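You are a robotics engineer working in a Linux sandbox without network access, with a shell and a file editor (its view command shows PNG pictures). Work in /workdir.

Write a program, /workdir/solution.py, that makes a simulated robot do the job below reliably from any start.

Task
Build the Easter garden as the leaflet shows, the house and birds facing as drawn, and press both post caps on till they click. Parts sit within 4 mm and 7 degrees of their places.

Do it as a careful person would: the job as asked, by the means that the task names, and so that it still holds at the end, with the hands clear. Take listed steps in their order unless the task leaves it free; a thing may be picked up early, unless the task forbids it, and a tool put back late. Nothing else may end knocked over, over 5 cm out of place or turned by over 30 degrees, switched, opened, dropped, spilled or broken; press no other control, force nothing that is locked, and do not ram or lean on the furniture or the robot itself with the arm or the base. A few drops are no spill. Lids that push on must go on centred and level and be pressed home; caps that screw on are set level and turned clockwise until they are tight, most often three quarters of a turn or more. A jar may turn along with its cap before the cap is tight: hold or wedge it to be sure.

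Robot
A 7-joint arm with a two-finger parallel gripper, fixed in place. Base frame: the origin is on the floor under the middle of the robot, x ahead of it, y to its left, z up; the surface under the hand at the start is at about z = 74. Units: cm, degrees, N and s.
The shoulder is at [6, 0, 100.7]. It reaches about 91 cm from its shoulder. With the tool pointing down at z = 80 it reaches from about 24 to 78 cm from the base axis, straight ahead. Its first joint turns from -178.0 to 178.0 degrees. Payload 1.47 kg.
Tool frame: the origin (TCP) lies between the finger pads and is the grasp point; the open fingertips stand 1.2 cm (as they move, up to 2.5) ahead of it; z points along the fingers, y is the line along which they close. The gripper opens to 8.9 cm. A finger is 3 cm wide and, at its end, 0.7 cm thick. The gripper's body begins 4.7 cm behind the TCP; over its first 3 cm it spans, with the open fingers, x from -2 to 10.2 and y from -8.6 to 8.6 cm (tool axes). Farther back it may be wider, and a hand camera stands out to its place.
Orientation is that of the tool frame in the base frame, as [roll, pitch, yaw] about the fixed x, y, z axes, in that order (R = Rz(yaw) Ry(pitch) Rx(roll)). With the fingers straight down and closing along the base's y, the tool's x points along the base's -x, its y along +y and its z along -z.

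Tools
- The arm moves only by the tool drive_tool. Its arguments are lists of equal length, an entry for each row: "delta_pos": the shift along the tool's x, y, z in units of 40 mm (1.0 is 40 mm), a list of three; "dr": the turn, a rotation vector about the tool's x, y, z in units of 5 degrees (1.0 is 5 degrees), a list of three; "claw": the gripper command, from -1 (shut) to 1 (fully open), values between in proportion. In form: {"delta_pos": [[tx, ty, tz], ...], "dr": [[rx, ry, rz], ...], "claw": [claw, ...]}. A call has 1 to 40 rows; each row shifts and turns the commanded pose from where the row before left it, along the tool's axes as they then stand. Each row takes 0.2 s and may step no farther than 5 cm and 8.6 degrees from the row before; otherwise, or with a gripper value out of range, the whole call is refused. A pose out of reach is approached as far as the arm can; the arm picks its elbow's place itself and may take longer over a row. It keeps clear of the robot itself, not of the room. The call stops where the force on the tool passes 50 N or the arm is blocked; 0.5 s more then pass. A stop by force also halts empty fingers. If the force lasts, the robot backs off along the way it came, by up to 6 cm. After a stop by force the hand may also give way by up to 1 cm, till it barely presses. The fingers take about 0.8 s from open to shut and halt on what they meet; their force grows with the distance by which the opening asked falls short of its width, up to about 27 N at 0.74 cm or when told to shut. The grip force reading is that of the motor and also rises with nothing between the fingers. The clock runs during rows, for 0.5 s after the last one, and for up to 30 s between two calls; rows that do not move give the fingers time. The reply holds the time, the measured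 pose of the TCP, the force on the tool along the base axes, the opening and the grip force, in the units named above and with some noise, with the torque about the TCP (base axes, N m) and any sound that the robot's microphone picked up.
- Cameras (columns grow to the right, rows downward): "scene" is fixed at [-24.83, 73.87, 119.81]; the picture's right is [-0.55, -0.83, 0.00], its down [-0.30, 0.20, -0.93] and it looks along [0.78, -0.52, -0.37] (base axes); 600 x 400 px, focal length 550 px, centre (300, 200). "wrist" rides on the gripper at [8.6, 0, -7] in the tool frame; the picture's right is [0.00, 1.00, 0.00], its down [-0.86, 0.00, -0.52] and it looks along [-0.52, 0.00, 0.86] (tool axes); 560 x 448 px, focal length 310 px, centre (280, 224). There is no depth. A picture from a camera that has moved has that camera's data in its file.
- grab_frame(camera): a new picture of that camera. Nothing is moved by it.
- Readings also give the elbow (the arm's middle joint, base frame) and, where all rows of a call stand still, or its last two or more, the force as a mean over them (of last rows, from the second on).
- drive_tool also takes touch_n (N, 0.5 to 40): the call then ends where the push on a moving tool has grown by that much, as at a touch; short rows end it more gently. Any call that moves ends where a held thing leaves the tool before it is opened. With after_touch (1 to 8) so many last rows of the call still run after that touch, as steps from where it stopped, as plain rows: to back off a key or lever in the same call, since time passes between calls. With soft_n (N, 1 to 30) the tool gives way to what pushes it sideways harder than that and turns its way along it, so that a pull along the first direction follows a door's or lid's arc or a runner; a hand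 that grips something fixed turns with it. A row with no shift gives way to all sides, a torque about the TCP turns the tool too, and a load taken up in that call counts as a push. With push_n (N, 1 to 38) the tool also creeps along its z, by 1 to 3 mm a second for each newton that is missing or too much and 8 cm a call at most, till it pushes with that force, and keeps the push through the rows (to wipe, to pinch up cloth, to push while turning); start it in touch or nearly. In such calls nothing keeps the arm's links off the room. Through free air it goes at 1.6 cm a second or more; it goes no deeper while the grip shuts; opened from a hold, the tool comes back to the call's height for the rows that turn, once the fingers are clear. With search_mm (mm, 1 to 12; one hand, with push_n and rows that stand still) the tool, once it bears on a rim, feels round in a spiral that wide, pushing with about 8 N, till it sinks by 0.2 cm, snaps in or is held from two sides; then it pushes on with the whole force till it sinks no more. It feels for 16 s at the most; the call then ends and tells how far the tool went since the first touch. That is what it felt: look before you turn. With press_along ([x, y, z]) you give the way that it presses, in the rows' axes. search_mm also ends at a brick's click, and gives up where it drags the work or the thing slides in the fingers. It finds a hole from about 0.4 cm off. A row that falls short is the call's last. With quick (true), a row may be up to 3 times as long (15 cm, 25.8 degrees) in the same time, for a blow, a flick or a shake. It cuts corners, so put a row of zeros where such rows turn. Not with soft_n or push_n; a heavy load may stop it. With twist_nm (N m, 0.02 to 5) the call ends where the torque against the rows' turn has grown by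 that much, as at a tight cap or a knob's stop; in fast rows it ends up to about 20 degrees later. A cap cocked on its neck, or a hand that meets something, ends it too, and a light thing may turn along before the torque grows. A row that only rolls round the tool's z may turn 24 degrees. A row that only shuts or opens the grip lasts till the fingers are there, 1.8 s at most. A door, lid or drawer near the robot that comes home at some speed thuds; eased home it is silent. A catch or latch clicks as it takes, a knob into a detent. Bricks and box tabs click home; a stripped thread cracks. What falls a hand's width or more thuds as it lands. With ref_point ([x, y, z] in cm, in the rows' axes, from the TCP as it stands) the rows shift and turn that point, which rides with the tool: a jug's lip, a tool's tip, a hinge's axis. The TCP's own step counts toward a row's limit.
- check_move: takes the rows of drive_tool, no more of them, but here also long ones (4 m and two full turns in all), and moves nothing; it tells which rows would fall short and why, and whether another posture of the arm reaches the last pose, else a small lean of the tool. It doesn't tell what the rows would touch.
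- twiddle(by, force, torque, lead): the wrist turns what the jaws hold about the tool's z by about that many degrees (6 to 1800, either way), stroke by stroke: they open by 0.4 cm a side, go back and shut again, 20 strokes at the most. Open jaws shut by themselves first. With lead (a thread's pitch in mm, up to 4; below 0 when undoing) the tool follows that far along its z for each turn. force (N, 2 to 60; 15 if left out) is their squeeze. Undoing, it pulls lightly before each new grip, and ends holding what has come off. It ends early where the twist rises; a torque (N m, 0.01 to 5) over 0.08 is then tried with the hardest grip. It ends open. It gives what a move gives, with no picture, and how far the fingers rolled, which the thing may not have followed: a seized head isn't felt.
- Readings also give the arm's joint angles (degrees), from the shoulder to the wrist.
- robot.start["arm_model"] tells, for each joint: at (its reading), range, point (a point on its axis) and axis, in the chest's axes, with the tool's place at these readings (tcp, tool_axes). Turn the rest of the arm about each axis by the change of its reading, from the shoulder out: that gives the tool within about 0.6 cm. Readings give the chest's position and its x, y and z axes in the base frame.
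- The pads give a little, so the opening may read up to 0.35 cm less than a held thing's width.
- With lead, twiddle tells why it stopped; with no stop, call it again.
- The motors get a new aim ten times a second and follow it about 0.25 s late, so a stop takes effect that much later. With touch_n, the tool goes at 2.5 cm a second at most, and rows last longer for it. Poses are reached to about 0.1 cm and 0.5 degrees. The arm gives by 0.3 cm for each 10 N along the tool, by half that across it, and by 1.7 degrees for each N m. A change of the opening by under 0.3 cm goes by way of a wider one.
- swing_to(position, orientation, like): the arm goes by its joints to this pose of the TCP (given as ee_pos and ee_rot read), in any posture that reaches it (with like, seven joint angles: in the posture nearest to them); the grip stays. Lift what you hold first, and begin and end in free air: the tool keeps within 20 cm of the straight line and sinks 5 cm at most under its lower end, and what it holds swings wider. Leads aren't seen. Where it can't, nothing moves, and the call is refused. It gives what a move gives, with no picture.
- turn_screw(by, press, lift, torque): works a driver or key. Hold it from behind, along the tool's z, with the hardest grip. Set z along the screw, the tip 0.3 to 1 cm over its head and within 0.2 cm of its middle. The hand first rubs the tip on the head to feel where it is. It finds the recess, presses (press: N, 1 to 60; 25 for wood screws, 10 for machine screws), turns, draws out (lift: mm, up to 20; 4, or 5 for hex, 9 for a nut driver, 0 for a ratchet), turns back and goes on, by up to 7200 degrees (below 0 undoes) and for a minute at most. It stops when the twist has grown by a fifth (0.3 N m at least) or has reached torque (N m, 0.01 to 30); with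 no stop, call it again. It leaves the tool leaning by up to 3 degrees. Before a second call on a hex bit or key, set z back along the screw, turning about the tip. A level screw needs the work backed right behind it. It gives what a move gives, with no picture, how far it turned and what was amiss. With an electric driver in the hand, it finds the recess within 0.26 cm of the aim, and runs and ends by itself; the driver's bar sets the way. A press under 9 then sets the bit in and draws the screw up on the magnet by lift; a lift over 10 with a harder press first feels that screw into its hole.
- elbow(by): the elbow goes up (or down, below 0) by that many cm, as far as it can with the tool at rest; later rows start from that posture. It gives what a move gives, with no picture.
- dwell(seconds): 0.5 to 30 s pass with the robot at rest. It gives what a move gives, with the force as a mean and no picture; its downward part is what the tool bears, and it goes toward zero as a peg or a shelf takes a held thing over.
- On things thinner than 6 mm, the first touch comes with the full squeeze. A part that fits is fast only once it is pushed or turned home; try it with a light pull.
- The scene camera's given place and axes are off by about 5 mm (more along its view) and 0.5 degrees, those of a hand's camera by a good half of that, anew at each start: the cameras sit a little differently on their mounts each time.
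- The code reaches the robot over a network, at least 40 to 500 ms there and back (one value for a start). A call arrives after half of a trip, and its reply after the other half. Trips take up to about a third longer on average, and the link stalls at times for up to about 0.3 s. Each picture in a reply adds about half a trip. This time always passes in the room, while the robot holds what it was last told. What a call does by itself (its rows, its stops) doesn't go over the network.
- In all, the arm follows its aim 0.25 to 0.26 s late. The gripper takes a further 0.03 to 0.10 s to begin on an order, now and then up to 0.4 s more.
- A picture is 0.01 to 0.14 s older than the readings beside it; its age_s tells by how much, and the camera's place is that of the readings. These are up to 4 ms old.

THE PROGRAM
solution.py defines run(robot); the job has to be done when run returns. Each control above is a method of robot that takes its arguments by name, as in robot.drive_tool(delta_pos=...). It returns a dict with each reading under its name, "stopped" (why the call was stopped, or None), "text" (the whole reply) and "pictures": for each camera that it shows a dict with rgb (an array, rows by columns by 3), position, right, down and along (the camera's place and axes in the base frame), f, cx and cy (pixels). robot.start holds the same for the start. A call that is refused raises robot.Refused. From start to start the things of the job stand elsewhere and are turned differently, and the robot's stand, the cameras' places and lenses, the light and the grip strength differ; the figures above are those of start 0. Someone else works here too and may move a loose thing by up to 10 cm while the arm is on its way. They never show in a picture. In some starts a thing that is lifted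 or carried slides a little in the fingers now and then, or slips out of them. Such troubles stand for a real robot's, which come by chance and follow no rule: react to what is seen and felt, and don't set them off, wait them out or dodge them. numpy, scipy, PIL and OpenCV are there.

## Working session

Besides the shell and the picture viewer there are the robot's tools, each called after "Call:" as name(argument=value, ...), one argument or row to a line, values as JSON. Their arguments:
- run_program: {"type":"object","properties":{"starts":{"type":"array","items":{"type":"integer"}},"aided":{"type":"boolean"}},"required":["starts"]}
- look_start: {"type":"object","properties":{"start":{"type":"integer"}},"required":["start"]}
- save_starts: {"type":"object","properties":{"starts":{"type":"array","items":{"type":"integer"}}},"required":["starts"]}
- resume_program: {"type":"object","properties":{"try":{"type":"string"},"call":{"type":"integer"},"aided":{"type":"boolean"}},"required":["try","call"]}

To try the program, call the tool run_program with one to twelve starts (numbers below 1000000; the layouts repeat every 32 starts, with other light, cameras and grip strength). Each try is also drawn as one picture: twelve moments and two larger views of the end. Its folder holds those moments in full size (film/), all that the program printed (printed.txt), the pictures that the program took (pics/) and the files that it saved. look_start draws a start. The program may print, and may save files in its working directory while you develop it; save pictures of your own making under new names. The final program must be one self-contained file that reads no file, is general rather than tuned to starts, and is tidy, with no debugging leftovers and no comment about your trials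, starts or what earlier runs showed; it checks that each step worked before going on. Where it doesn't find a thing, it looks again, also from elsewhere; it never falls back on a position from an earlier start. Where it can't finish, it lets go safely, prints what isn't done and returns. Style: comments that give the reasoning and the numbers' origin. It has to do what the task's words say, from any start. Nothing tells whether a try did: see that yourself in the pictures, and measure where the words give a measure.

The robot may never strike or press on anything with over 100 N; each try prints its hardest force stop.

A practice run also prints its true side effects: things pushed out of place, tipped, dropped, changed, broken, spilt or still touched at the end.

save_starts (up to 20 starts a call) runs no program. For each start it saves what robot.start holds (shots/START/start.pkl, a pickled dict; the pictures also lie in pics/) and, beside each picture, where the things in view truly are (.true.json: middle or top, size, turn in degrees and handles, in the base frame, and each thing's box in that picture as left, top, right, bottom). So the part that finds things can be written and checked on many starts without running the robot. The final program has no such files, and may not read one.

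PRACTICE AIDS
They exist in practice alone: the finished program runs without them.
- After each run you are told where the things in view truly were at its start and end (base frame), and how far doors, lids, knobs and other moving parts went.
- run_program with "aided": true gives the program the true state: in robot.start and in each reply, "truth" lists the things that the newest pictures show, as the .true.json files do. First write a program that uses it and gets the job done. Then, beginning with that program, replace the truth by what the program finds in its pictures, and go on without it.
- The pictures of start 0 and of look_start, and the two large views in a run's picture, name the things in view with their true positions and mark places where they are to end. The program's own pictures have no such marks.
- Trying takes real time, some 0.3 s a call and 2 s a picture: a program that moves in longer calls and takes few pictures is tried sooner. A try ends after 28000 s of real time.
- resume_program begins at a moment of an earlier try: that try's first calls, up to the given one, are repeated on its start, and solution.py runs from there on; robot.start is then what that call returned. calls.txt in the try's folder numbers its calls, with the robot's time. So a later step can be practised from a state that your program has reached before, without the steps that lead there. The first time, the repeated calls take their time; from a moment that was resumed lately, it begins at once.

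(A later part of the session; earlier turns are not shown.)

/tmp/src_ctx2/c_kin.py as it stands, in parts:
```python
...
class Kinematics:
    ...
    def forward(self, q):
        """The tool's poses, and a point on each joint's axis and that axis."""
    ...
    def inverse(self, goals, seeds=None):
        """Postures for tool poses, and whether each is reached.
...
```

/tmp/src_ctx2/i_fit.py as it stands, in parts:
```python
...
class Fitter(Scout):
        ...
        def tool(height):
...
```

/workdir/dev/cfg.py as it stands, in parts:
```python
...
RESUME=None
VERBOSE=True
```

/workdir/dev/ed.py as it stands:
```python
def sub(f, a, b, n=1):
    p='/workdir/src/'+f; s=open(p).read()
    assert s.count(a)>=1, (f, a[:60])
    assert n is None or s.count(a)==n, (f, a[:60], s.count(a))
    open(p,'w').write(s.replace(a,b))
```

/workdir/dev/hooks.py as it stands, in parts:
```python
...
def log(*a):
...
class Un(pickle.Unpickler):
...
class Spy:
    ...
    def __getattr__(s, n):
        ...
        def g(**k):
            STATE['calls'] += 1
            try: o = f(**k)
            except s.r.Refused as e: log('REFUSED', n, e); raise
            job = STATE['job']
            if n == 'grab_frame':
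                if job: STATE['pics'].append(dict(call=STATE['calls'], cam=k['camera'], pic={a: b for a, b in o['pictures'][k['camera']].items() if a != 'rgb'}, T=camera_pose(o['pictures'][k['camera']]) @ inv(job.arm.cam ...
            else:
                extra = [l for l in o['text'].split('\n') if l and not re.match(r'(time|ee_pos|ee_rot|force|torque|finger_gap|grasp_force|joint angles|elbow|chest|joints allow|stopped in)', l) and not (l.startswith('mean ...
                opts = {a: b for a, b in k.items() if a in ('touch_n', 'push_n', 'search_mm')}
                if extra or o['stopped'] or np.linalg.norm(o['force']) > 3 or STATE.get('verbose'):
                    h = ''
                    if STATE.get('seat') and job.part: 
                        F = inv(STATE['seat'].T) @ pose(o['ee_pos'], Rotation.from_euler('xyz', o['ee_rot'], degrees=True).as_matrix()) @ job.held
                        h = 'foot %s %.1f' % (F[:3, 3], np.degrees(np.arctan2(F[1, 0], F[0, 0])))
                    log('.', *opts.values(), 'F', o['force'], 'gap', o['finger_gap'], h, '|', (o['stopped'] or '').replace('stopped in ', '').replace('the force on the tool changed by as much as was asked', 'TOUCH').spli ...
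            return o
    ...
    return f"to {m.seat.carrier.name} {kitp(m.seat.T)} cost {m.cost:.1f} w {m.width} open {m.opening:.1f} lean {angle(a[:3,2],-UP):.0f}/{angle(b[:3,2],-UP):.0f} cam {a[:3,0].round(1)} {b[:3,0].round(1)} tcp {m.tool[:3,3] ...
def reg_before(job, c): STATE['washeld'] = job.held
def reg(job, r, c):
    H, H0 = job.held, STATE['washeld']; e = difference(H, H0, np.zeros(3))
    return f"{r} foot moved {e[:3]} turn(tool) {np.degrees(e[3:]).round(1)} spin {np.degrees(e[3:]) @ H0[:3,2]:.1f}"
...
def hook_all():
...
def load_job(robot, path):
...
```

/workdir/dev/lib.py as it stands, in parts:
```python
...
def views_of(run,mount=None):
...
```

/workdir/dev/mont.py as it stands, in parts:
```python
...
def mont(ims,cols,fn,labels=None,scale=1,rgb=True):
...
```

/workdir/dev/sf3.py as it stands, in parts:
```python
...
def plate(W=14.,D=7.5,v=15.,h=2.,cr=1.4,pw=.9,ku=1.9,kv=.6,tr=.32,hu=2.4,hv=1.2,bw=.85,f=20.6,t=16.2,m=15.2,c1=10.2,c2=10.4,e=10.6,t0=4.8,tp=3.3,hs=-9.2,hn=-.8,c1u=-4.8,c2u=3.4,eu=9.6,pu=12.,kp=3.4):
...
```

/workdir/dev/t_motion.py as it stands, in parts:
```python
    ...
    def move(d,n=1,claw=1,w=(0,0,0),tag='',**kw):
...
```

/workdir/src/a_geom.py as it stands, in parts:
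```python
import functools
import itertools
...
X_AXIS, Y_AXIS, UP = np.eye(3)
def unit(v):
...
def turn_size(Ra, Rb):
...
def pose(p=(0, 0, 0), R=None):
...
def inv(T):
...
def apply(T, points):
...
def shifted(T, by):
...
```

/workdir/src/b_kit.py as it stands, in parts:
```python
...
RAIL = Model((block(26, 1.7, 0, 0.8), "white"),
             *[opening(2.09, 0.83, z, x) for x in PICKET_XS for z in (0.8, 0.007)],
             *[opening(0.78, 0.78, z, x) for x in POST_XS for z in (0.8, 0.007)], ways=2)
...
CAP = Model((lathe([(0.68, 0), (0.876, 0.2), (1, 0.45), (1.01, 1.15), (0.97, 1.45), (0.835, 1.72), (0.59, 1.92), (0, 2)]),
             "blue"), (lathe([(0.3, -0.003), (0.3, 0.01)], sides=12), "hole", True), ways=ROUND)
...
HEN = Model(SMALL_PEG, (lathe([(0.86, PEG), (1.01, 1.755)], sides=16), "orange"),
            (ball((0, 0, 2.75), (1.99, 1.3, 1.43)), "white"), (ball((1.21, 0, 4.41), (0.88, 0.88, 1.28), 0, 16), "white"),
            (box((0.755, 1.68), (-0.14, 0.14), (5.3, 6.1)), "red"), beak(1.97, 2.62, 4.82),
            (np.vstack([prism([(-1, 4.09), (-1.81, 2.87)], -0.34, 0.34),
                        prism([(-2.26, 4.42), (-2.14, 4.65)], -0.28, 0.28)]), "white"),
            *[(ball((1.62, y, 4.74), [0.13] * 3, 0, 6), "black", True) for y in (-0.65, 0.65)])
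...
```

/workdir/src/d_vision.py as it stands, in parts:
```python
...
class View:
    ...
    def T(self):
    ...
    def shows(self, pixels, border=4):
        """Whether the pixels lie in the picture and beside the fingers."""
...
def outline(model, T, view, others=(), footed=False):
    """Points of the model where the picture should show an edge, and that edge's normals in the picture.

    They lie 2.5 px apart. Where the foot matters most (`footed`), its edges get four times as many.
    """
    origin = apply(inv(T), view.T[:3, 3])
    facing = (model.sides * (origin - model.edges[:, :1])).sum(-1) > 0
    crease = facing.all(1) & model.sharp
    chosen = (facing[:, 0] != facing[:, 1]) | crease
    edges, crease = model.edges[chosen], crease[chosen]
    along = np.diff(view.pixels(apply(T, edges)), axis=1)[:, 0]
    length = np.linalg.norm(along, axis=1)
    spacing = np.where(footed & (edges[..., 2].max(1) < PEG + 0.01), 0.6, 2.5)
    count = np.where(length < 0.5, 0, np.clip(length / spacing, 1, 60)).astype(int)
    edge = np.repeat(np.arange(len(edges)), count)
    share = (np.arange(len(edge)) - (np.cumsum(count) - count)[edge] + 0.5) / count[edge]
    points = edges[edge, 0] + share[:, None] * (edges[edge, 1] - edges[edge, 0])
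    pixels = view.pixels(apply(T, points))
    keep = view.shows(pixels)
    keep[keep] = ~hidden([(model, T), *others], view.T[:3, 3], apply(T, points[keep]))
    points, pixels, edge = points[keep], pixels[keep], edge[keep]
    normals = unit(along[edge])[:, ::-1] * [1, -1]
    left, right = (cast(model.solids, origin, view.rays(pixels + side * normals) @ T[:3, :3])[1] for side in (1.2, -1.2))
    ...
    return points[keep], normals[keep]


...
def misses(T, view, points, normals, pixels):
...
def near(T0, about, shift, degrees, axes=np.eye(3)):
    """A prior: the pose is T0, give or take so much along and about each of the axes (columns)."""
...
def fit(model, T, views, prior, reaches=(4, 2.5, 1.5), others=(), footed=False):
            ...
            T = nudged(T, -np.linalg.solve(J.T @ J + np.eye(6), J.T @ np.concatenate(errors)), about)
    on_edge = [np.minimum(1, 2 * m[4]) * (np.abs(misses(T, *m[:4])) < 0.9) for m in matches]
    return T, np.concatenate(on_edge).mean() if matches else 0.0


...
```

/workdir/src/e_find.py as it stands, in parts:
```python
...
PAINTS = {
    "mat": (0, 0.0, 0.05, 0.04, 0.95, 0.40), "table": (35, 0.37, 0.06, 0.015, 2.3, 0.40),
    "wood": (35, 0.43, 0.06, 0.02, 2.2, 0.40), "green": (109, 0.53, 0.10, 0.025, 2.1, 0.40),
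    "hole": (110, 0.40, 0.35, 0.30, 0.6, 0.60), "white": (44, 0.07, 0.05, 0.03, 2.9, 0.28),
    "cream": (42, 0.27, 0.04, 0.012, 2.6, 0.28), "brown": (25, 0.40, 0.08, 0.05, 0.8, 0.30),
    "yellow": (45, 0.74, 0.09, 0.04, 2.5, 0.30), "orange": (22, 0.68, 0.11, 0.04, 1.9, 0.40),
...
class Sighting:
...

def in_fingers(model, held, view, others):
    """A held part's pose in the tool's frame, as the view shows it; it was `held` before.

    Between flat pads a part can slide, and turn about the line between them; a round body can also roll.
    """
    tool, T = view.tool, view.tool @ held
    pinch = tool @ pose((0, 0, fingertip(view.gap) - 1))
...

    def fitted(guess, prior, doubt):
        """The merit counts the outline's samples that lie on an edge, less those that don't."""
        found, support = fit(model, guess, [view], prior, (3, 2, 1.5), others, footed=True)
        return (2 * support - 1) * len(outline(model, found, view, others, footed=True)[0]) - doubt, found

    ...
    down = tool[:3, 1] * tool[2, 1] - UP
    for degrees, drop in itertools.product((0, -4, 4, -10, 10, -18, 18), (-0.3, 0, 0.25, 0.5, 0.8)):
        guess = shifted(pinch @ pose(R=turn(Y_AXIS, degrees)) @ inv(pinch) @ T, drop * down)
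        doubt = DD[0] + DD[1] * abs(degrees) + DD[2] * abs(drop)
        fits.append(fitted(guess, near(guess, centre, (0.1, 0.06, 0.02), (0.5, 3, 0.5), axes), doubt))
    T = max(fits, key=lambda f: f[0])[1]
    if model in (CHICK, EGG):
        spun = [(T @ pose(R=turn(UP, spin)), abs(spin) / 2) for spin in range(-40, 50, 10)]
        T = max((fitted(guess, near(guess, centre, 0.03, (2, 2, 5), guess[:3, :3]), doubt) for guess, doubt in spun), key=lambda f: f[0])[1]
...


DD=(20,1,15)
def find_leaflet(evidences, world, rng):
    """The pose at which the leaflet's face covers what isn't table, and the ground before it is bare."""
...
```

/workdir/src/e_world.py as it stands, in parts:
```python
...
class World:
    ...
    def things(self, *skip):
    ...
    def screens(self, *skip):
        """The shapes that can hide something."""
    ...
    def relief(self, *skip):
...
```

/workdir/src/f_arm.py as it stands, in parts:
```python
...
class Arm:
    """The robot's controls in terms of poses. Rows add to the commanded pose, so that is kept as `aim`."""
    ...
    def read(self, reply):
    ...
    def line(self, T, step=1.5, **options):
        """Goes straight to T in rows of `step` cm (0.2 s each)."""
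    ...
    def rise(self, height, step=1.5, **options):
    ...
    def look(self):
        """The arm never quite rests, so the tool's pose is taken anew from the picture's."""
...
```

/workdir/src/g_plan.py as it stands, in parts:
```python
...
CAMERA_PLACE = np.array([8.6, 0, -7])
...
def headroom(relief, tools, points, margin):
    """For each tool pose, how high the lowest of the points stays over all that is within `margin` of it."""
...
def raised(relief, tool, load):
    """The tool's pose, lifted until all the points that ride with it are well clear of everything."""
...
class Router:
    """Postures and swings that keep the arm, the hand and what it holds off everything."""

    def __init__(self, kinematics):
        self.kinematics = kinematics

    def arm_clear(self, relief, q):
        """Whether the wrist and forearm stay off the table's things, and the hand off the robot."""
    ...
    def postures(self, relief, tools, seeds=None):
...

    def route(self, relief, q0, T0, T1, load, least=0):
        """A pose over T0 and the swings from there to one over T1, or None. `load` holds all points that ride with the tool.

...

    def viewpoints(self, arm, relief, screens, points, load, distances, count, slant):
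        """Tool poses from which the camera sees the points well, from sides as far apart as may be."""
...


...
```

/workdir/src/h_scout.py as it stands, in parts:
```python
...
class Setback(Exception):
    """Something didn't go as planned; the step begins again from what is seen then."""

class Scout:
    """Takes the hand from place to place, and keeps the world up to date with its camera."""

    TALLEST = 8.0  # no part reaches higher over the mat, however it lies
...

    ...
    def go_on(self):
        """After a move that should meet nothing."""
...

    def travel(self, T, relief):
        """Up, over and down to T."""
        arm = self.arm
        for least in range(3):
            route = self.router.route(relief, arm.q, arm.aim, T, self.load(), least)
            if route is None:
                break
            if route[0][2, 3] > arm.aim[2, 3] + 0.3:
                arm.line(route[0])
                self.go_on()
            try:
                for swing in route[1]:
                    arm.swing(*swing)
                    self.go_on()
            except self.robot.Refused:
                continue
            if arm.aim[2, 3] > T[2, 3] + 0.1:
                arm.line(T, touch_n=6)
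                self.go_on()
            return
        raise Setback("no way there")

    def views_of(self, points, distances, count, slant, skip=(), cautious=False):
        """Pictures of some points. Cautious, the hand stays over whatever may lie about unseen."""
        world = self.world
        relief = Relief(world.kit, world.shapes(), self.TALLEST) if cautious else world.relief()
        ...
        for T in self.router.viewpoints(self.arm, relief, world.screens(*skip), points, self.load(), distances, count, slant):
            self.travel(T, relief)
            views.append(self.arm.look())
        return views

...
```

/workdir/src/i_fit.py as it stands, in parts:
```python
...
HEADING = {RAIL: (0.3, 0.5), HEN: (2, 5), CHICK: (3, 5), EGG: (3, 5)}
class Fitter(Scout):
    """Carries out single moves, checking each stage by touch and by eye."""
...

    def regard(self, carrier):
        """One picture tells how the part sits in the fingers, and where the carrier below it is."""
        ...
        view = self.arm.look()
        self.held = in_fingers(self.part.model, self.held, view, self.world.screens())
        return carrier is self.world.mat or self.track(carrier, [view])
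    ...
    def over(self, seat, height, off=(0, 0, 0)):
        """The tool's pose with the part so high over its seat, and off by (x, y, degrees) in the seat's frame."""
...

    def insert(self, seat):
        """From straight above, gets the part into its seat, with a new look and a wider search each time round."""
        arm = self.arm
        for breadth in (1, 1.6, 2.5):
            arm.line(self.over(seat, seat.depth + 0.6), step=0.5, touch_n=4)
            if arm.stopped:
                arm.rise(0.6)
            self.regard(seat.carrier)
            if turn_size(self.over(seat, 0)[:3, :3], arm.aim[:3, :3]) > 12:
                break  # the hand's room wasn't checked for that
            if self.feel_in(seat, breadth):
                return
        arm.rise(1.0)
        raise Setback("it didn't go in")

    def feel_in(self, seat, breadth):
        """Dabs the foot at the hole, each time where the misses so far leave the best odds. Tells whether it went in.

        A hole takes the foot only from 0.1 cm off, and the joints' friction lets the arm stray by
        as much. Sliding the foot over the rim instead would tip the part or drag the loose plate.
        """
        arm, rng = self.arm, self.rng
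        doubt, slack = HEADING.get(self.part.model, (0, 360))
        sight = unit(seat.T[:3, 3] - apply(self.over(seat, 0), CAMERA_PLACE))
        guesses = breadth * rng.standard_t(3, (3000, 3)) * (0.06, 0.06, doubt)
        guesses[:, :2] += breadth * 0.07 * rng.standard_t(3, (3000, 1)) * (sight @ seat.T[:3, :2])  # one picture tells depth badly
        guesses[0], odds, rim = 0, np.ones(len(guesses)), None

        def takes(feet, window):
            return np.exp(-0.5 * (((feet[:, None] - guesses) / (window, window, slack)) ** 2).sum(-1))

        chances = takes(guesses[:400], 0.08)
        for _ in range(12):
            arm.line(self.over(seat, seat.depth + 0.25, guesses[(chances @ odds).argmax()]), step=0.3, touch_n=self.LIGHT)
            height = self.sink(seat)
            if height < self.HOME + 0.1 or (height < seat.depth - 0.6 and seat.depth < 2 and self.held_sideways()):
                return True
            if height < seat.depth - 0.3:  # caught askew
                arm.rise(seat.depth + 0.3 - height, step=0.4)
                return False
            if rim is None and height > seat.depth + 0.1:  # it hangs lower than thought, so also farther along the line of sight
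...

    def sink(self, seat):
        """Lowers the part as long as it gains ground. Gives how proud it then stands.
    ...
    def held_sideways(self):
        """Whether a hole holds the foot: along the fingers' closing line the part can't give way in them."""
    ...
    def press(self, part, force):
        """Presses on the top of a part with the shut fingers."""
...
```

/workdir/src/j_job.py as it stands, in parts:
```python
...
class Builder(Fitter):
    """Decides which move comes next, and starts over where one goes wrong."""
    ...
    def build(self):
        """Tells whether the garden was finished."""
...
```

View /workdir/v/a.png

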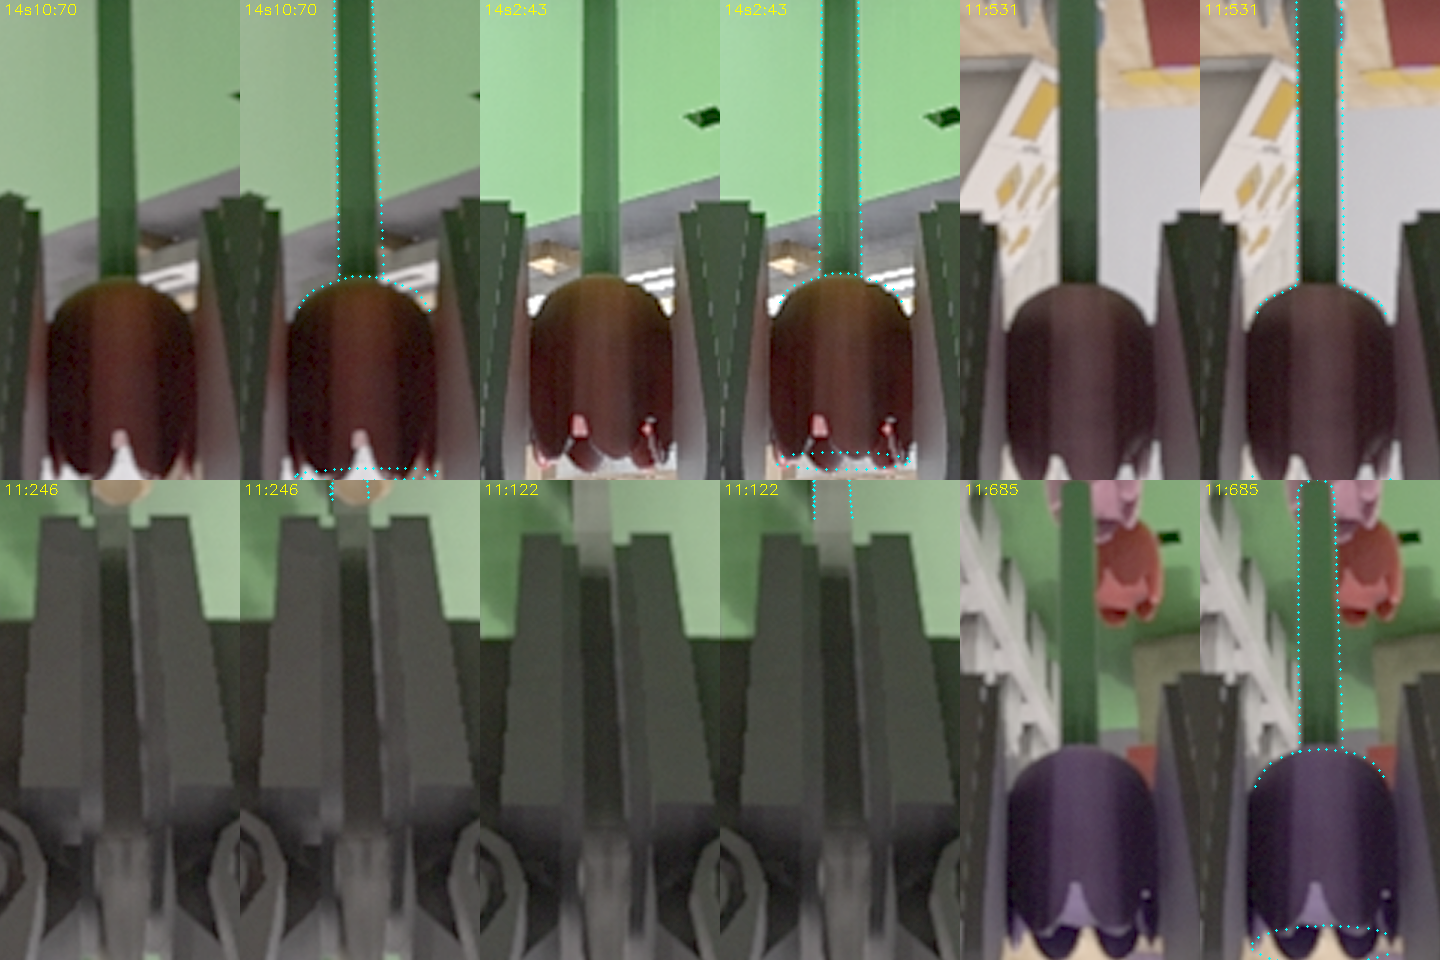

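```bash
cd /workdir && cat > /tmp/p.py <<'EOF'
import sys,re; sys.path.insert(0,'/workdir/dev')
from ed import sub
sub('d_vision.py','''    They lie 2.5 px apart. Where the foot matters most (`footed`), its edges get four times as many.
''','''    They lie 2.5 px apart. Where the foot matters most (`footed`), its edges get four times as many,
    and the top, where a tulip's petals leave the model's outline, gets none.
''')
sub('d_vision.py','    keep = view.shows(pixels)\n','    keep = view.shows(pixels) & ~(footed & (points[:, 2] > 6.3))\n')
sub('e_find.py','def in_fingers(model, held, view, others):','def in_fingers(model, held, view, others, felt=False):')
sub('e_find.py','''a round body can also roll.
''','''a round body can also roll.
    `felt` says that a touch has just told its height.
''')
sub('e_find.py','''(-0.3, 0, 0.25, 0.5, 0.8)):''','''(0,) if felt else (-0.3, 0, 0.25, 0.5, 0.8)):''')
sub('e_find.py','''        doubt = DD[0] + DD[1] * abs(degrees) + DD[2] * abs(drop)
        fits.append(fitted(guess, near(guess, centre, (0.1, 0.06, 0.02), (0.5, 3, 0.5), axes), doubt))''',
'''        doubt = 0 if felt else 16 + abs(degrees) + 15 * abs(drop)  # unless it shows plainly, the part stayed as it was
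        fits.append(fitted(guess, near(guess, centre, (0.03 if felt else 0.1, 0.06, 0.02), (0.5, 3, 0.5), axes), doubt))''')
sub('e_find.py','DD=(20,1,15)\n','')
sub('i_fit.py','''    def regard(self, carrier):''','''    def regard(self, carrier, felt=False):''')
sub('i_fit.py','self.world.screens())','self.world.screens(), felt)')
s=open('/workdir/src/i_fit.py').read()
a=s.index('    def insert('); b=s.index('    def sink(')
new='''    def insert(self, seat):
        """From straight above, gets the part into its seat, with a new look and a wider search each time round."""
        arm, felt = self.arm, False
        for breadth in (1, 1.3, 1.8, 2.5):
            arm.line(self.over(seat, seat.depth + 1.2), step=0.5, touch_n=4)  # so high, foot and hole show apart
            if arm.stopped:
                arm.rise(1.0)
            self.regard(seat.carrier, felt)
            if turn_size(self.over(seat, 0)[:3, :3], arm.aim[:3, :3]) > 12:
                break  # the hand's room wasn't checked for that
            looked = self.held
            if self.feel_in(seat, breadth):
                return
            felt = self.held is not looked
        arm.rise(1.5)
        raise Setback("it didn't go in")

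    def feel_in(self, seat, breadth):
        """Dabs the foot at the hole, each time where the misses so far leave the best odds. Tells whether it went in.

        A hole takes the foot only from 0.1 cm off, and the joints' friction lets the arm stray by
        as much. Sliding the foot over the rim instead would tip the part or drag the loose plate.
        """
        arm, rng, model = self.arm, self.rng, self.part.model
        doubt, slack = HEADING.get(model, (0, 360))
        sight = unit(seat.T[:3, 3] - apply(self.over(seat, 0), CAMERA_PLACE))
        guesses = breadth * rng.standard_t(3, (3000, 3)) * (0.06, 0.06, doubt)
        guesses[:, :2] += breadth * 0.07 * rng.standard_t(3, (3000, 1)) * (sight @ seat.T[:3, :2])  # one picture tells depth badly
        guesses[0], odds = 0, np.ones(len(guesses))

        def takes(feet, window):
            return np.exp(-0.5 * (((feet[:, None] - guesses) / (window, window, slack)) ** 2).sum(-1))

        chances = takes(guesses[:400], 0.08)
        for _ in range(9):
            arm.line(self.over(seat, seat.depth + 0.3, guesses[(chances @ odds).argmax()]), step=0.3, touch_n=self.LIGHT)
            height = self.sink(seat)
            if height < self.HOME + 0.1:
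                return True
            if model is not RAIL and abs(height - seat.depth) > 0.22:
                if height > seat.depth or not self.held_sideways():  # it is on the rim, so it has slid in the fingers
                    self.held = inv(arm.T) @ shifted(arm.T @ self.held, (seat.depth - height) * UP)
                    return False
                if height < seat.depth - 0.5:
                    return True
            foot = inv(seat.T) @ arm.T @ self.held
            odds *= 1 - 0.85 * takes(np.r_[foot[:2, 3], np.degrees(np.arctan2(foot[1, 0], foot[0, 0]))][None], 0.06)[0]
            if height < seat.depth - 0.15:  # caught askew
                arm.rise(seat.depth + 0.2 - height, step=0.4)
        return False

'''
open('/workdir/src/i_fit.py','w').write(s[:a]+new+s[b:])
EOF
python3 /tmp/p.py; sed -i 's/^def reg_before(job, c):/def reg_before(job, c, *a):/; s/^def reg(job, r, c):/def reg(job, r, c, *a):/' dev/hooks.py; cd dev; export OMP_NUM_THREADS=1 OPENBLAS_NUM_THREADS=1; python3 t21.py 14s10,14s2,11 | grep tulip| cut -c1-90
```

```text
14s10 42 red tulip    [ 0.01 -0.03  0.08] rot [ 0.   0.6 -0.1] 0.6s
14s10 67 red tulip    [-0.43 -0.06  0.71] rot [ 0.2 -7.6 -0. ] 0.7s
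14s10 70 red tulip    [-0.92 -0.06  0.34] rot [ 0.1 -9.7 -0. ] 0.6s
14s2 40 red tulip    [-0.09 -0.01  0.  ] rot [ 0.  -0.6  0.1] 0.7s
14s2 43 red tulip    [ 0.04 -0.01 -0.06] rot [0.  0.8 0.1] 0.7s
11 478 red tulip    [-0.03 -0.16  0.17] rot [-0.1  1.6  1.1] 0.7s
11 503 red tulip    [ 0.07 -0.06  0.02] rot [ 0.3  0.3 -0.1] 0.7s
11 506 red tulip    [ 0.05 -0.02  0.02] rot [0.  0.2 0. ] 0.6s
11 531 pink tulip   [-0.35 -0.01  0.44] rot [ 0.  -5.8  0.1] 0.9s
11 534 pink tulip   [ 0.01 -0.01  0.02] rot [ 0.  -0.1 -0. ] 0.8s
11 570 pink tulip   [ 0.06 -0.06  0.09] rot [0.  1.3 0.1] 0.6s
11 594 pink tulip   [ 0.02 -0.05  0.02] rot [ 0.1 -0.  -0. ] 0.9s
11 597 pink tulip   [-0.01  0.01  0.06] rot [-0.  -0.5  0. ] 0.8s
11 621 purple tulip [ 0.02 -0.04  0.02] rot [ 0.2  0.  -0.1] 0.8s
11 624 purple tulip [-0.02 -0.05  0.  ] rot [ 0.4 -0.1 -0.2] 0.8s
11 661 purple tulip [-0.02 -0.06 -0.04] rot [-0.2  0.3 -0.2] 0.6s
11 685 purple tulip [0.02 0.03 0.01] rot [-0.3  0.1  0.1] 0.8s
11 688 purple tulip [0.   0.02 0.03] rot [-0.2 -0.2  0. ] 0.6s
```

```bash
cd /workdir && cat > /tmp/p.py <<'EOF'
import sys,re; sys.path.insert(0,'/workdir/dev')
from ed import sub
sub('d_vision.py','''    on_edge = [np.minimum(1, 2 * m[4]) * (np.abs(misses(T, *m[:4])) < 0.9) for m in matches]''',
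'''    slack = 1.4 if footed else 0.9  # px; a held part is so near that the model's own errors show
    on_edge = [np.minimum(1, 2 * m[4]) * (np.abs(misses(T, *m[:4])) < slack) for m in matches]''')
sub('e_find.py','(3, 2, 1.5), others, footed=True)','(3, 2.5, 2), others, footed=True)')
EOF
python3 /tmp/p.py; cd dev; export OMP_NUM_THREADS=1 OPENBLAS_NUM_THREADS=1; python3 t21.py 14s10,14s2,11 | awk '{print}' | python3 -c "
import sys,re
for l in sys.stdin:
    a,b=re.findall(r'\[([^]]*)\]',l); a=[abs(float(x)) for x in a.split()]; b=[abs(float(x)) for x in b.split()]
    if max(a)>0.1 or max(b)>3.5: print(l.rstrip())
"; python3 t21.py 11 sl | grep -E "picket|tulip" | cut -c4-18,70-
```

```text
14s10 133 chick        [-0.07 -0.09 -0.01] rot [ 1.7 -1.4  3.6] 0.8s
14s10 159 chick        [ 0.17 -0.   -0.08] rot [-4.6  3.5 -8.1] 0.9s
14s10 224 chick        [ 0.01 -0.03 -0.03] rot [-1.8 -0.4 -5.7] 0.9s
14s10 376 chick        [ 0.06 -0.11 -0.04] rot [ -4.8   0.2 -16.4] 1.1s
14s10 379 chick        [ 0.08 -0.09 -0.03] rot [ -5.5   0.8 -16.4] 0.8s
14s10 443 chick        [ 0.02 -0.11 -0.01] rot [ 0.2 -0.4 -2.4] 0.9s
11 34 post         [-0.1  -0.03  0.14] rot [0.3 0.1 0.1] 0.6s
11 478 red tulip    [-0.03 -0.16  0.17] rot [-0.1  1.6  1.2] 0.5s
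11 804 chick        [ 0.08 -0.05 -0.01] rot [ 0.5  0.5 10.3] 0.9s
11 883 egg          [0.07 0.   0.02] rot [-0.2  1.2 43.4] 0.9s
11 886 egg          [0.11 0.08 0.02] rot [-1.7  2.  25.9] 1.0s
122 picket     .00/-0.14/1 0.25/+0.27/1 0.00/+0.00/0 0.25/+0.16/1 0.26/+0.10/3 0.00/-0.02/0 0.25/+0.08/2
149 picket     .13/+0.33/1 0.13/+0.32/1 0.37/-0.43/1 0.00/+0.31/2 0.14/+0.49/1 0.13/+0.51/2 0.01/+0.60/4
173 picket     .01/-0.15/1 0.01/-0.55/5 0.02/-0.64/6 0.01/+0.05/1 0.28/-0.18/5 0.01/-0.03/0 0.31/-0.71/11
196 picket     .01/-0.16/1 0.00/-0.22/1 0.01/-0.66/4 0.00/-0.00/0 0.30/-0.20/4 0.00/-0.04/0 0.00/-0.36/2
217 picket     .00/-0.15/1 0.33/-0.14/5 0.02/-0.37/4 0.33/-0.25/6 0.32/-0.20/5 0.33/-0.30/7 0.35/-0.74/12
246 picket     .09/-0.12/0 0.26/-0.37/0 0.46/-0.65/0 0.22/+0.14/4 0.21/-0.16/4 0.81/+0.10/12 0.37/-0.71/12
503 red tulip  .02/-0.07/0 0.02/-0.07/0 0.02/+0.00/0 0.02/+0.00/0 0.02/+0.00/0 0.02/-0.02/0 0.02/-0.11/0
531 pink tulip .01/-0.06/1 0.01/-0.04/0 0.01/-0.04/1 0.01/-0.04/0 0.04/-0.23/2 0.03/+0.07/1 0.02/-0.09/1
570 pink tulip /-0.11/0 0.64/-0.45/8 0.64/-0.54/8 0.00/+0.00/0 0.02/+0.01/1 0.65/-0.33/8 0.01/-0.03/0
597 pink tulip .00/-0.06/0 0.00/-0.02/0 0.00/+0.03/0 0.00/+0.03/0 0.21/-0.30/4 0.01/+0.02/0 0.50/-0.90/10
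624 purple tuli.01/-0.10/1 0.33/-0.60/7 0.33/-0.61/7 0.32/-0.40/5 0.32/-0.38/5 0.33/-0.42/5 0.33/-0.65/7
685 purple tuli/-0.08/0 0.00/+0.03/0 0.00/+0.01/0 0.00/+0.01/0 0.00/+0.01/0 0.03/+0.02/1 0.00/-0.01/0
```

```bash
cd /workdir && cat > /tmp/p.py <<'EOF'
import sys,re; sys.path.insert(0,'/workdir/dev')
from ed import sub
sub('e_find.py','doubt = 0 if felt else 16 + abs(degrees) + 15 * abs(drop)','doubt = (4 if felt else 16) + abs(degrees) + 15 * abs(drop)')
sub('e_find.py','''key=lambda f: f[0])[1]
    return inv(tool) @ T''','''key=lambda f: f[0])[1]
        T = fitted(T, near(T, centre, 0.03, (2, 2, 10), T[:3, :3]), 0)[1]
    return inv(tool) @ T''')
sub('i_fit.py','''        arm, felt = self.arm, False
''','''        arm = self.arm
''')
sub('i_fit.py','self.regard(seat.carrier, felt)','self.regard(seat.carrier, felt=breadth > 1)')
sub('i_fit.py','''            looked = self.held
''','')
sub('i_fit.py','''            felt = self.held is not looked
''','')
EOF
python3 /tmp/p.py; cd dev; cat > mock.py <<'EOF'
"""Kinematic mock with perfect perception."""
from lib import *
STEPS=None; RESUME=None; VERBOSE=False; LOGNAME=os.environ.get('LOGNAME_','/tmp/mock.txt')
exec(compile(open('/workdir/dev/hooks.py').read(),'hooks','exec'))
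class Refused(Exception): pass
class Fake:
    Refused=Refused
    def __init__(s,path):
        st=Un(open(path,'rb')).load(); s.kin,s.q,s.T,s.gap=st['kin'],st['q'],st['aim'],st['asked']; s.width=0; s.start=s.reply(); s.time=0
    def reply(s,stopped=None):
        return {'ee_pos':s.T[:3,3].tolist(),'ee_rot':Rotation.from_matrix(s.T[:3,:3]).as_euler('xyz',degrees=True).tolist(),'joint angles':s.q.tolist(),'force':[0,0,0],'finger_gap':s.gap,'stopped':stopped,'text':''}
    def swing_to(s,position,orientation,like):
        s.T=pose(position,Rotation.from_euler('xyz',orientation,degrees=True).as_matrix()); s.q=np.array(like); return s.reply()
    def drive_tool(s,delta_pos,dr,claw,**k):
        s.gap=max(s.width,(claw[0]+1)*4.44); Ts=[]; T=s.T
        for d,r in zip(delta_pos,dr): T=T@pose(np.array(d)*4,Rotation.from_rotvec(np.radians(np.array(r)*5)).as_matrix()); Ts.append(T)
        for T in Ts[::-4][::-1]:
            q,ok=s.kin.inverse(T,s.q)
            if not ok[0]: log('!! OUT OF REACH in line', s.q.round()); s.T=s.kin.forward(q)[0][0]; s.q=q[0]; return s.reply()
            s.q,s.T=q[0],T
        return s.reply()
def mockify():
    Arm.look=lambda s:None
    Scout.track=lambda s,c,v:True
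    def locate(s,part):
        if part.T is None: raise Setback('unknown')
        v=s.views_of(apply(part.T, part.model.corners), (20, 25, 31), 3, 35, [part])
        if len(v)<2: raise Setback('too few views')
        return v
    Scout.locate=locate
    def last_look(s,part,views): pass
    Fitter.last_look=last_look; Fitter.regard=lambda s,c,**k:True
    pk=Fitter.pick
    def pick(s,part,move,views):
        r=s.robot.r; r.width=0; sg=s.arm.set_gap
        def set_gap(g):
            r.width=move.width if g==0 else 0; sg(g)
        s.arm.set_gap=set_gap
        try: return pk(s,part,move,views)
        finally: del s.arm.set_gap
    Fitter.pick=pick
    def ins(s,seat): s.arm.line(s.over(seat,seat.depth+1.2)); s.arm.line(s.over(seat,0)); s.arm.clicks+=s.part.model is CAP
    Fitter.insert=ins; Fitter.set_down=ins
    lg=Fitter.let_go
    def let_go(s,o,c): s.robot.r.width=0; lg(s,o,c)
    Fitter.let_go=let_go
    def standing(s,part,seat,views): return 0.0
    Fitter.standing=standing
    def click_on(s,cap,c): s.press(cap,25)
    Builder.click_on=click_on
def start(path,steps=None):
    global STEPS; STEPS=steps; STATE['mock']=True
    return load_job(Spy(Fake(path)),path)
EOF
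cat > t23.py <<'EOF'
exec(open('mock.py').read())
mockify()
job=start('../runs/014_start2/state0073.pkl'); arm=job.arm; R=job.router; rel=job.world.relief(); hen=[p for p in job.world.parts if p.model is HEN][0]
print(arm.q, R.arm_clear(rel,arm.q[None]), R.kinematics.low, R.kinematics.high)
for T1 in R.viewpoints(arm,rel,job.world.screens(hen),apply(hen.T,HEN.corners),job.load(8.88),(20,25,31),3,35):
    load=job.load(8.88); q0=arm.q; T0=arm.aim
    for extra in (0,3,7,12,20):
        ends = [shifted(raised(rel, T, load), extra * UP) for T in (T0, T1)]
        (qa,), a = R.kinematics.inverse(ends[0], q0); (qb,), b = R.postures(rel, ends[1])
        path=np.linspace(qa,qb,30); tools=R.kinematics.forward(path)[0]
        print(extra,a,b,qa.round(),qb.round(),'dip',(tools[:,2,3].min()-min(ends[0][2,3],ends[1][2,3])).round(1),'head',headroom(rel,tools,load,1.5).min().round(1),''.join('.x'[int(not c)] for c in R.arm_clear(rel,path)))
EOF
python3 t23.py
```

```text
[ 31.8  49.3   4.   58.8  11.2 100.8  26.1] [ True] [-165. -106. -165.    7. -165.  -85. -165.] [165. 108. 165. 171. 165. 168. 165.]
0 [ True] [ True] [ 32.  50.   4.  58.  11. 101.  26.] [19. 47.  3. 69. 11. 46. 80.] dip -2.0 head -8.2 ..............................
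3 [ True] [ True] [ 32.  49.   4.  54.  11. 106.  27.] [19. 45.  2. 67. 10. 49. 80.] dip -2.0 head -5.2 ..............................
7 [ True] [ True] [ 32.  50.   5.  46.  12. 113.  29.] [20. 44.  2. 63. 10. 55. 81.] dip -2.0 head -1.6 ..............................
12 [False] [ True] [ 31.  61.  11.  19.   8. 128.  34.] [20. 44.  2. 55.  9. 63. 83.] dip -1.7 head 1.7 ..............................
20 [False] [False] [ 27.  49.  20.  31.   4. 128.  38.] [19. 58.  5. 17.  5. 86. 87.] dip -3.1 head 14.0 ..............................
0 [ True] [ True] [ 32.  50.   4.  58.  11. 101.  26.] [  18.   37.    4.   93.   11.   19. -104.] dip -2.7 head -9.9 ..............................
3 [ True] [ True] [ 32.  49.   4.  54.  11. 106.  27.] [  18.   35.    3.   92.   11.   23. -103.] dip -2.6 head -7.2 ..............................
7 [ True] [ True] [ 32.  50.   5.  46.  12. 113.  29.] [  19.   32.    3.   90.   10.   28. -102.] dip -2.5 head -4.1 ..............................
12 [False] [ True] [ 31.  61.  11.  19.   8. 128.  34.] [  19.   29.    2.   86.    9.   34. -100.] dip -1.8 head 0.0 ..............................
20 [False] [ True] [ 27.  49.  20.  31.   4. 128.  38.] [ 19.  27.   1.  76.   8.  46. -98.] dip -3.1 head 11.8 ..............................
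0 [ True] [ True] [ 32.  50.   4.  58.  11. 101.  26.] [ 14.  59.   4.  46.  17.  67. -11.] dip -1.1 head -8.7 ..............................
3 [ True] [ True] [ 32.  49.   4.  54.  11. 106.  27.] [ 14.  59.   4.  41.  16.  71. -10.] dip -1.1 head -5.7 ..............................
7 [ True] [ True] [ 32.  50.   5.  46.  12. 113.  29.] [14. 66.  5. 23. 14. 83. -7.] dip -1.1 head -1.7 ..............................
12 [False] [False] [ 31.  61.  11.  19.   8. 128.  34.] [14. 69. 11. 10.  7. 92. -3.] dip -1.5 head 5.7 ..............................
20 [False] [False] [ 27.  49.  20.  31.   4. 128.  38.] [14. 63. 14. 10.  5. 97. -1.] dip -3.0 head 18.6 ..............................
```

```bash
cd /workdir && cat > /tmp/p.py <<'EOF'
import sys,re; sys.path.insert(0,'/workdir/dev')
from ed import sub
s=open('/workdir/src/g_plan.py').read()
a=s.index('    def route('); b=s.index('    def viewpoints(')
new='''    def routes(self, relief, q0, T0, T1, load):
        """Lists of swings (a pose and a posture each) from T0 to T1, both in free air; the plainest first.

        A swing goes straight in the joints and may sag, so it is tried higher, in more pieces, and
        drawn in toward the robot, away from the leaflet. `load` holds all points that ride with the tool.
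        """
        (qa,), _ = self.kinematics.inverse(T0, q0)
        (qb,), reached = self.postures(relief, T1)
        least = min(1.2, headroom(relief, T0[None], load, 1.5)[0] - 0.2)
        for (lift, back), pieces in itertools.product(self.DETOURS if reached[0] else (), (1, 2, 4)):
            q = np.linspace(qa, qb, pieces + 1)
            tools = self.kinematics.forward(q)[0]
            tools[1:-1, 2, 3] = np.maximum(tools[1:-1, 2, 3], max(T0[2, 3], T1[2, 3]))
            tools[:, :3, 3] += lift * UP + back * unit((self.kinematics.shoulder - tools[:, :3, 3]) * [1, 1, 0])
            q, good = self.kinematics.inverse(tools, q)
            swings = [*zip(tools, q), (T1, qb)] if lift or back else [*zip(tools[1:-1], q[1:-1]), (T1, qb)]
            starts = [qa] + [posture for _, posture in swings]
            if good.all() and all(self.swing_clear(relief, a, b, load, least) for a, b in zip(starts, starts[1:])):
                yield swings

    def swing_clear(self, relief, qa, qb, load, least):
        path = np.linspace(qa, qb, 4 + int(np.abs(qb - qa).max() / 3))
        tools = self.kinematics.forward(path)[0]
        heights = tools[:, 2, 3]
        return (heights.min() > heights[[0, -1]].min() - 3 and headroom(relief, tools, load, 1.5).min() > least
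                and self.arm_clear(relief, path[2:]).all())

'''
open('/workdir/src/g_plan.py','w').write(s[:a]+new+s[b:])
sub('g_plan.py','''off everything."""

    def __init__(self, kinematics):''','''off everything."""

    DETOURS = ((0, 0), (4, 0), (8, 0), (4, 8), (12, 5), (8, 15), (20, 10), (14, 24), (6, -8))  # cm up and drawn in

    def __init__(self, kinematics):''')
s=open('/workdir/src/h_scout.py').read()
a=s.index('    def travel('); b=s.index('    def views_of(')
new='''    def travel(self, T, relief):
        """Up, over and down to T."""
        arm, load = self.arm, self.load()
        clear = raised(relief, arm.aim, load)
        if clear[2, 3] > arm.aim[2, 3] + 0.3:
            arm.line(clear)
            self.go_on()
        for refusals in range(3):
            routes = self.router.routes(relief, arm.q, arm.T, raised(relief, T, load), load)
            swings = next(itertools.islice(routes, refusals, None), None)
            if swings is None:
                break
            try:
                for swing in swings:
                    arm.swing(*swing)
                    self.go_on()
            except self.robot.Refused:
                continue
            if arm.aim[2, 3] > T[2, 3] + 0.1:
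                arm.line(T, touch_n=6)
                self.go_on()
            return
        raise NoWay("no way there")

'''
open('/workdir/src/h_scout.py','w').write(s[:a]+new+s[b:])
sub('h_scout.py','''

class Scout:''','''

class NoWay(Setback):
    """The arm can't get to a pose."""


class Scout:''')
sub('h_scout.py','''            self.travel(T, relief)
            views.append(self.arm.look())
''','''            with contextlib.suppress(NoWay):
                self.travel(T, relief)
                views.append(self.arm.look())
''')
sub('a_geom.py','import functools','import contextlib\nimport functools')
EOF
python3 /tmp/p.py; cd dev; cat > t24.py <<'EOF'
import sys,os
os.environ['LOGNAME_']=f'/tmp/mock_{sys.argv[1]}.txt'
exec(open('mock.py').read())
mockify(); hook_all()
s=sys.argv[1]; path=(glob.glob(f'../runs/013_start{s}/state00.pkl')+glob.glob(f'../runs/014_start{s}/state0022.pkl'))[0]
job=start(path,eval(sys.argv[2]) if len(sys.argv)>2 else None); t=time.time()
import io,contextlib
buf=io.StringIO()
with contextlib.redirect_stdout(buf): ok=job.build()
print(s,ok,'calls',STATE['calls'],f'cpu {time.time()-t:.0f}','moves',[x.moves for x in job.steps],'|',buf.getvalue().replace('\n',' ')[:200])
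EOF
export OMP_NUM_THREADS=1 OPENBLAS_NUM_THREADS=1; for s in 0 1 2 3 4 5 6 7 8 9 10 11 12; do echo $s; done | timeout 570 xargs -P2 -n1 python3 t24.py 2>&1 | tail -30
```

```text
0 False calls 302 cpu 20 moves [1, 1, 1, 1, 1, 1, 1, 1, 1, 1, 1, 1, 1, 1, 10, 0, 0, 0, 0, 0] | The pink tulip: unknown. The pink tulip: unknown. The pink tulip: unknown. The pink tulip: unknown. The pink tulip: unknown. The pink tulip: unknown. The pink tulip: unknown. The pink tulip: unknown. 
1 True calls 473 cpu 83 moves [1, 1, 1, 1, 1, 1, 1, 1, 1, 1, 1, 1, 1, 2, 2, 1, 1, 1, 1, 1] | 
2 False calls 420 cpu 79 moves [1, 1, 1, 1, 1, 1, 1, 1, 1, 1, 1, 1, 1, 1, 1, 1, 10, 0, 0, 0] | The hen: the hand can't get at it. The hen: the hand can't get at it. The hen: the hand can't get at it. The hen: the hand can't get at it. The hen: the hand can't get at it. The hen: the hand can't g
3 False calls 230 cpu 18 moves [1, 1, 1, 1, 1, 1, 1, 1, 1, 1, 1, 10, 0, 0, 0, 0, 0, 0, 0, 0] | The house: unknown. The house: unknown. The house: unknown. The house: unknown. The house: unknown. The house: unknown. The house: unknown. The house: unknown. The house: unknown. The house: unknown. 
4 True calls 511 cpu 93 moves [1, 1, 1, 1, 1, 1, 1, 1, 1, 1, 1, 1, 1, 2, 2, 2, 1, 2, 1, 1] | 
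5 False calls 311 cpu 324 moves [1, 1, 1, 1, 1, 1, 1, 1, 1, 1, 1, 1, 1, 10, 0, 0, 0, 0, 0, 0] | The red tulip: the hand can't get at it. The red tulip: the hand can't get at it. The red tulip: the hand can't get at it. The red tulip: the hand can't get at it. The red tulip: the hand can't get at
7 True calls 437 cpu 65 moves [1, 1, 1, 1, 1, 1, 1, 1, 1, 1, 1, 1, 1, 1, 1, 1, 1, 1, 1, 1] | 
```

```bash
cd /workdir/dev; pkill -f t24.py; tail -n 4 /tmp/mock_6.txt /tmp/mock_8.txt | cut -c1-200; cat > t25.py <<'EOF'
exec(open('mock.py').read())
def draw(W,kin,S=4.6):
    im=np.full((int(72*S),int(104*S),3),200,np.uint8); K=inv(W.kit)
    px=lambda p:(np.c_[p[:,0]+48,56-p[:,1]]*S).round().astype(np.int32)
    for t in W.things():
        for s in t.model.bulk:
            h,sat,_,_,l,_=PAINTS[s.paint]; c=cv2.cvtColor(np.float32([[[h,sat,min(255,l*90)]]]),cv2.COLOR_HSV2RGB)[0,0]
            cv2.fillConvexPoly(im,cv2.convexHull(px(apply(K@t.T,s.points))),c.tolist())
    sh=apply(K,kin.shoulder[None])
    for r in (60,70,80): cv2.circle(im,tuple(px(sh)[0].tolist()),int(r*S),(255,0,0),1)
    return im
if __name__=='__main__':
    ims=[];L=[]
    for s in (0,1,2,3,4,5,6,7,8,9,11,12):
        st=Un(open(f'../runs/013_start{s}/state00.pkl','rb')).load(); ims.append(draw(st['world'],st['kin'])); L.append(f"{s} {[p.name for p in st['world'].parts if p.T is None]}")
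    mont(ims,3,'../v/a.png',L)
EOF
python3 t25.py
```

```text
==> /tmp/mock_6.txt <==
[ 325   337]   plan -> NONE
[ 325   337]   make_room red tulip
[ 325   337]     SETBACK in make_room the hand can't get at it
[ 325   337] work_on ==== 13 red tulip move 8

==> /tmp/mock_8.txt <==
[ 300    69]   pick -> gap 2.15 of 2.15 off [-0.  0.  0.]
[ 305    70]   regard -> True foot moved [0. 0. 0.] turn(tool) [0. 0. 0.] spin 0.0
[ 312    70]   standing -> red tulip 0.0 n1 [ 0.  0. -0.] turn 0.0
[ 312    70] work_on ==== 14 pink tulip move 0
```

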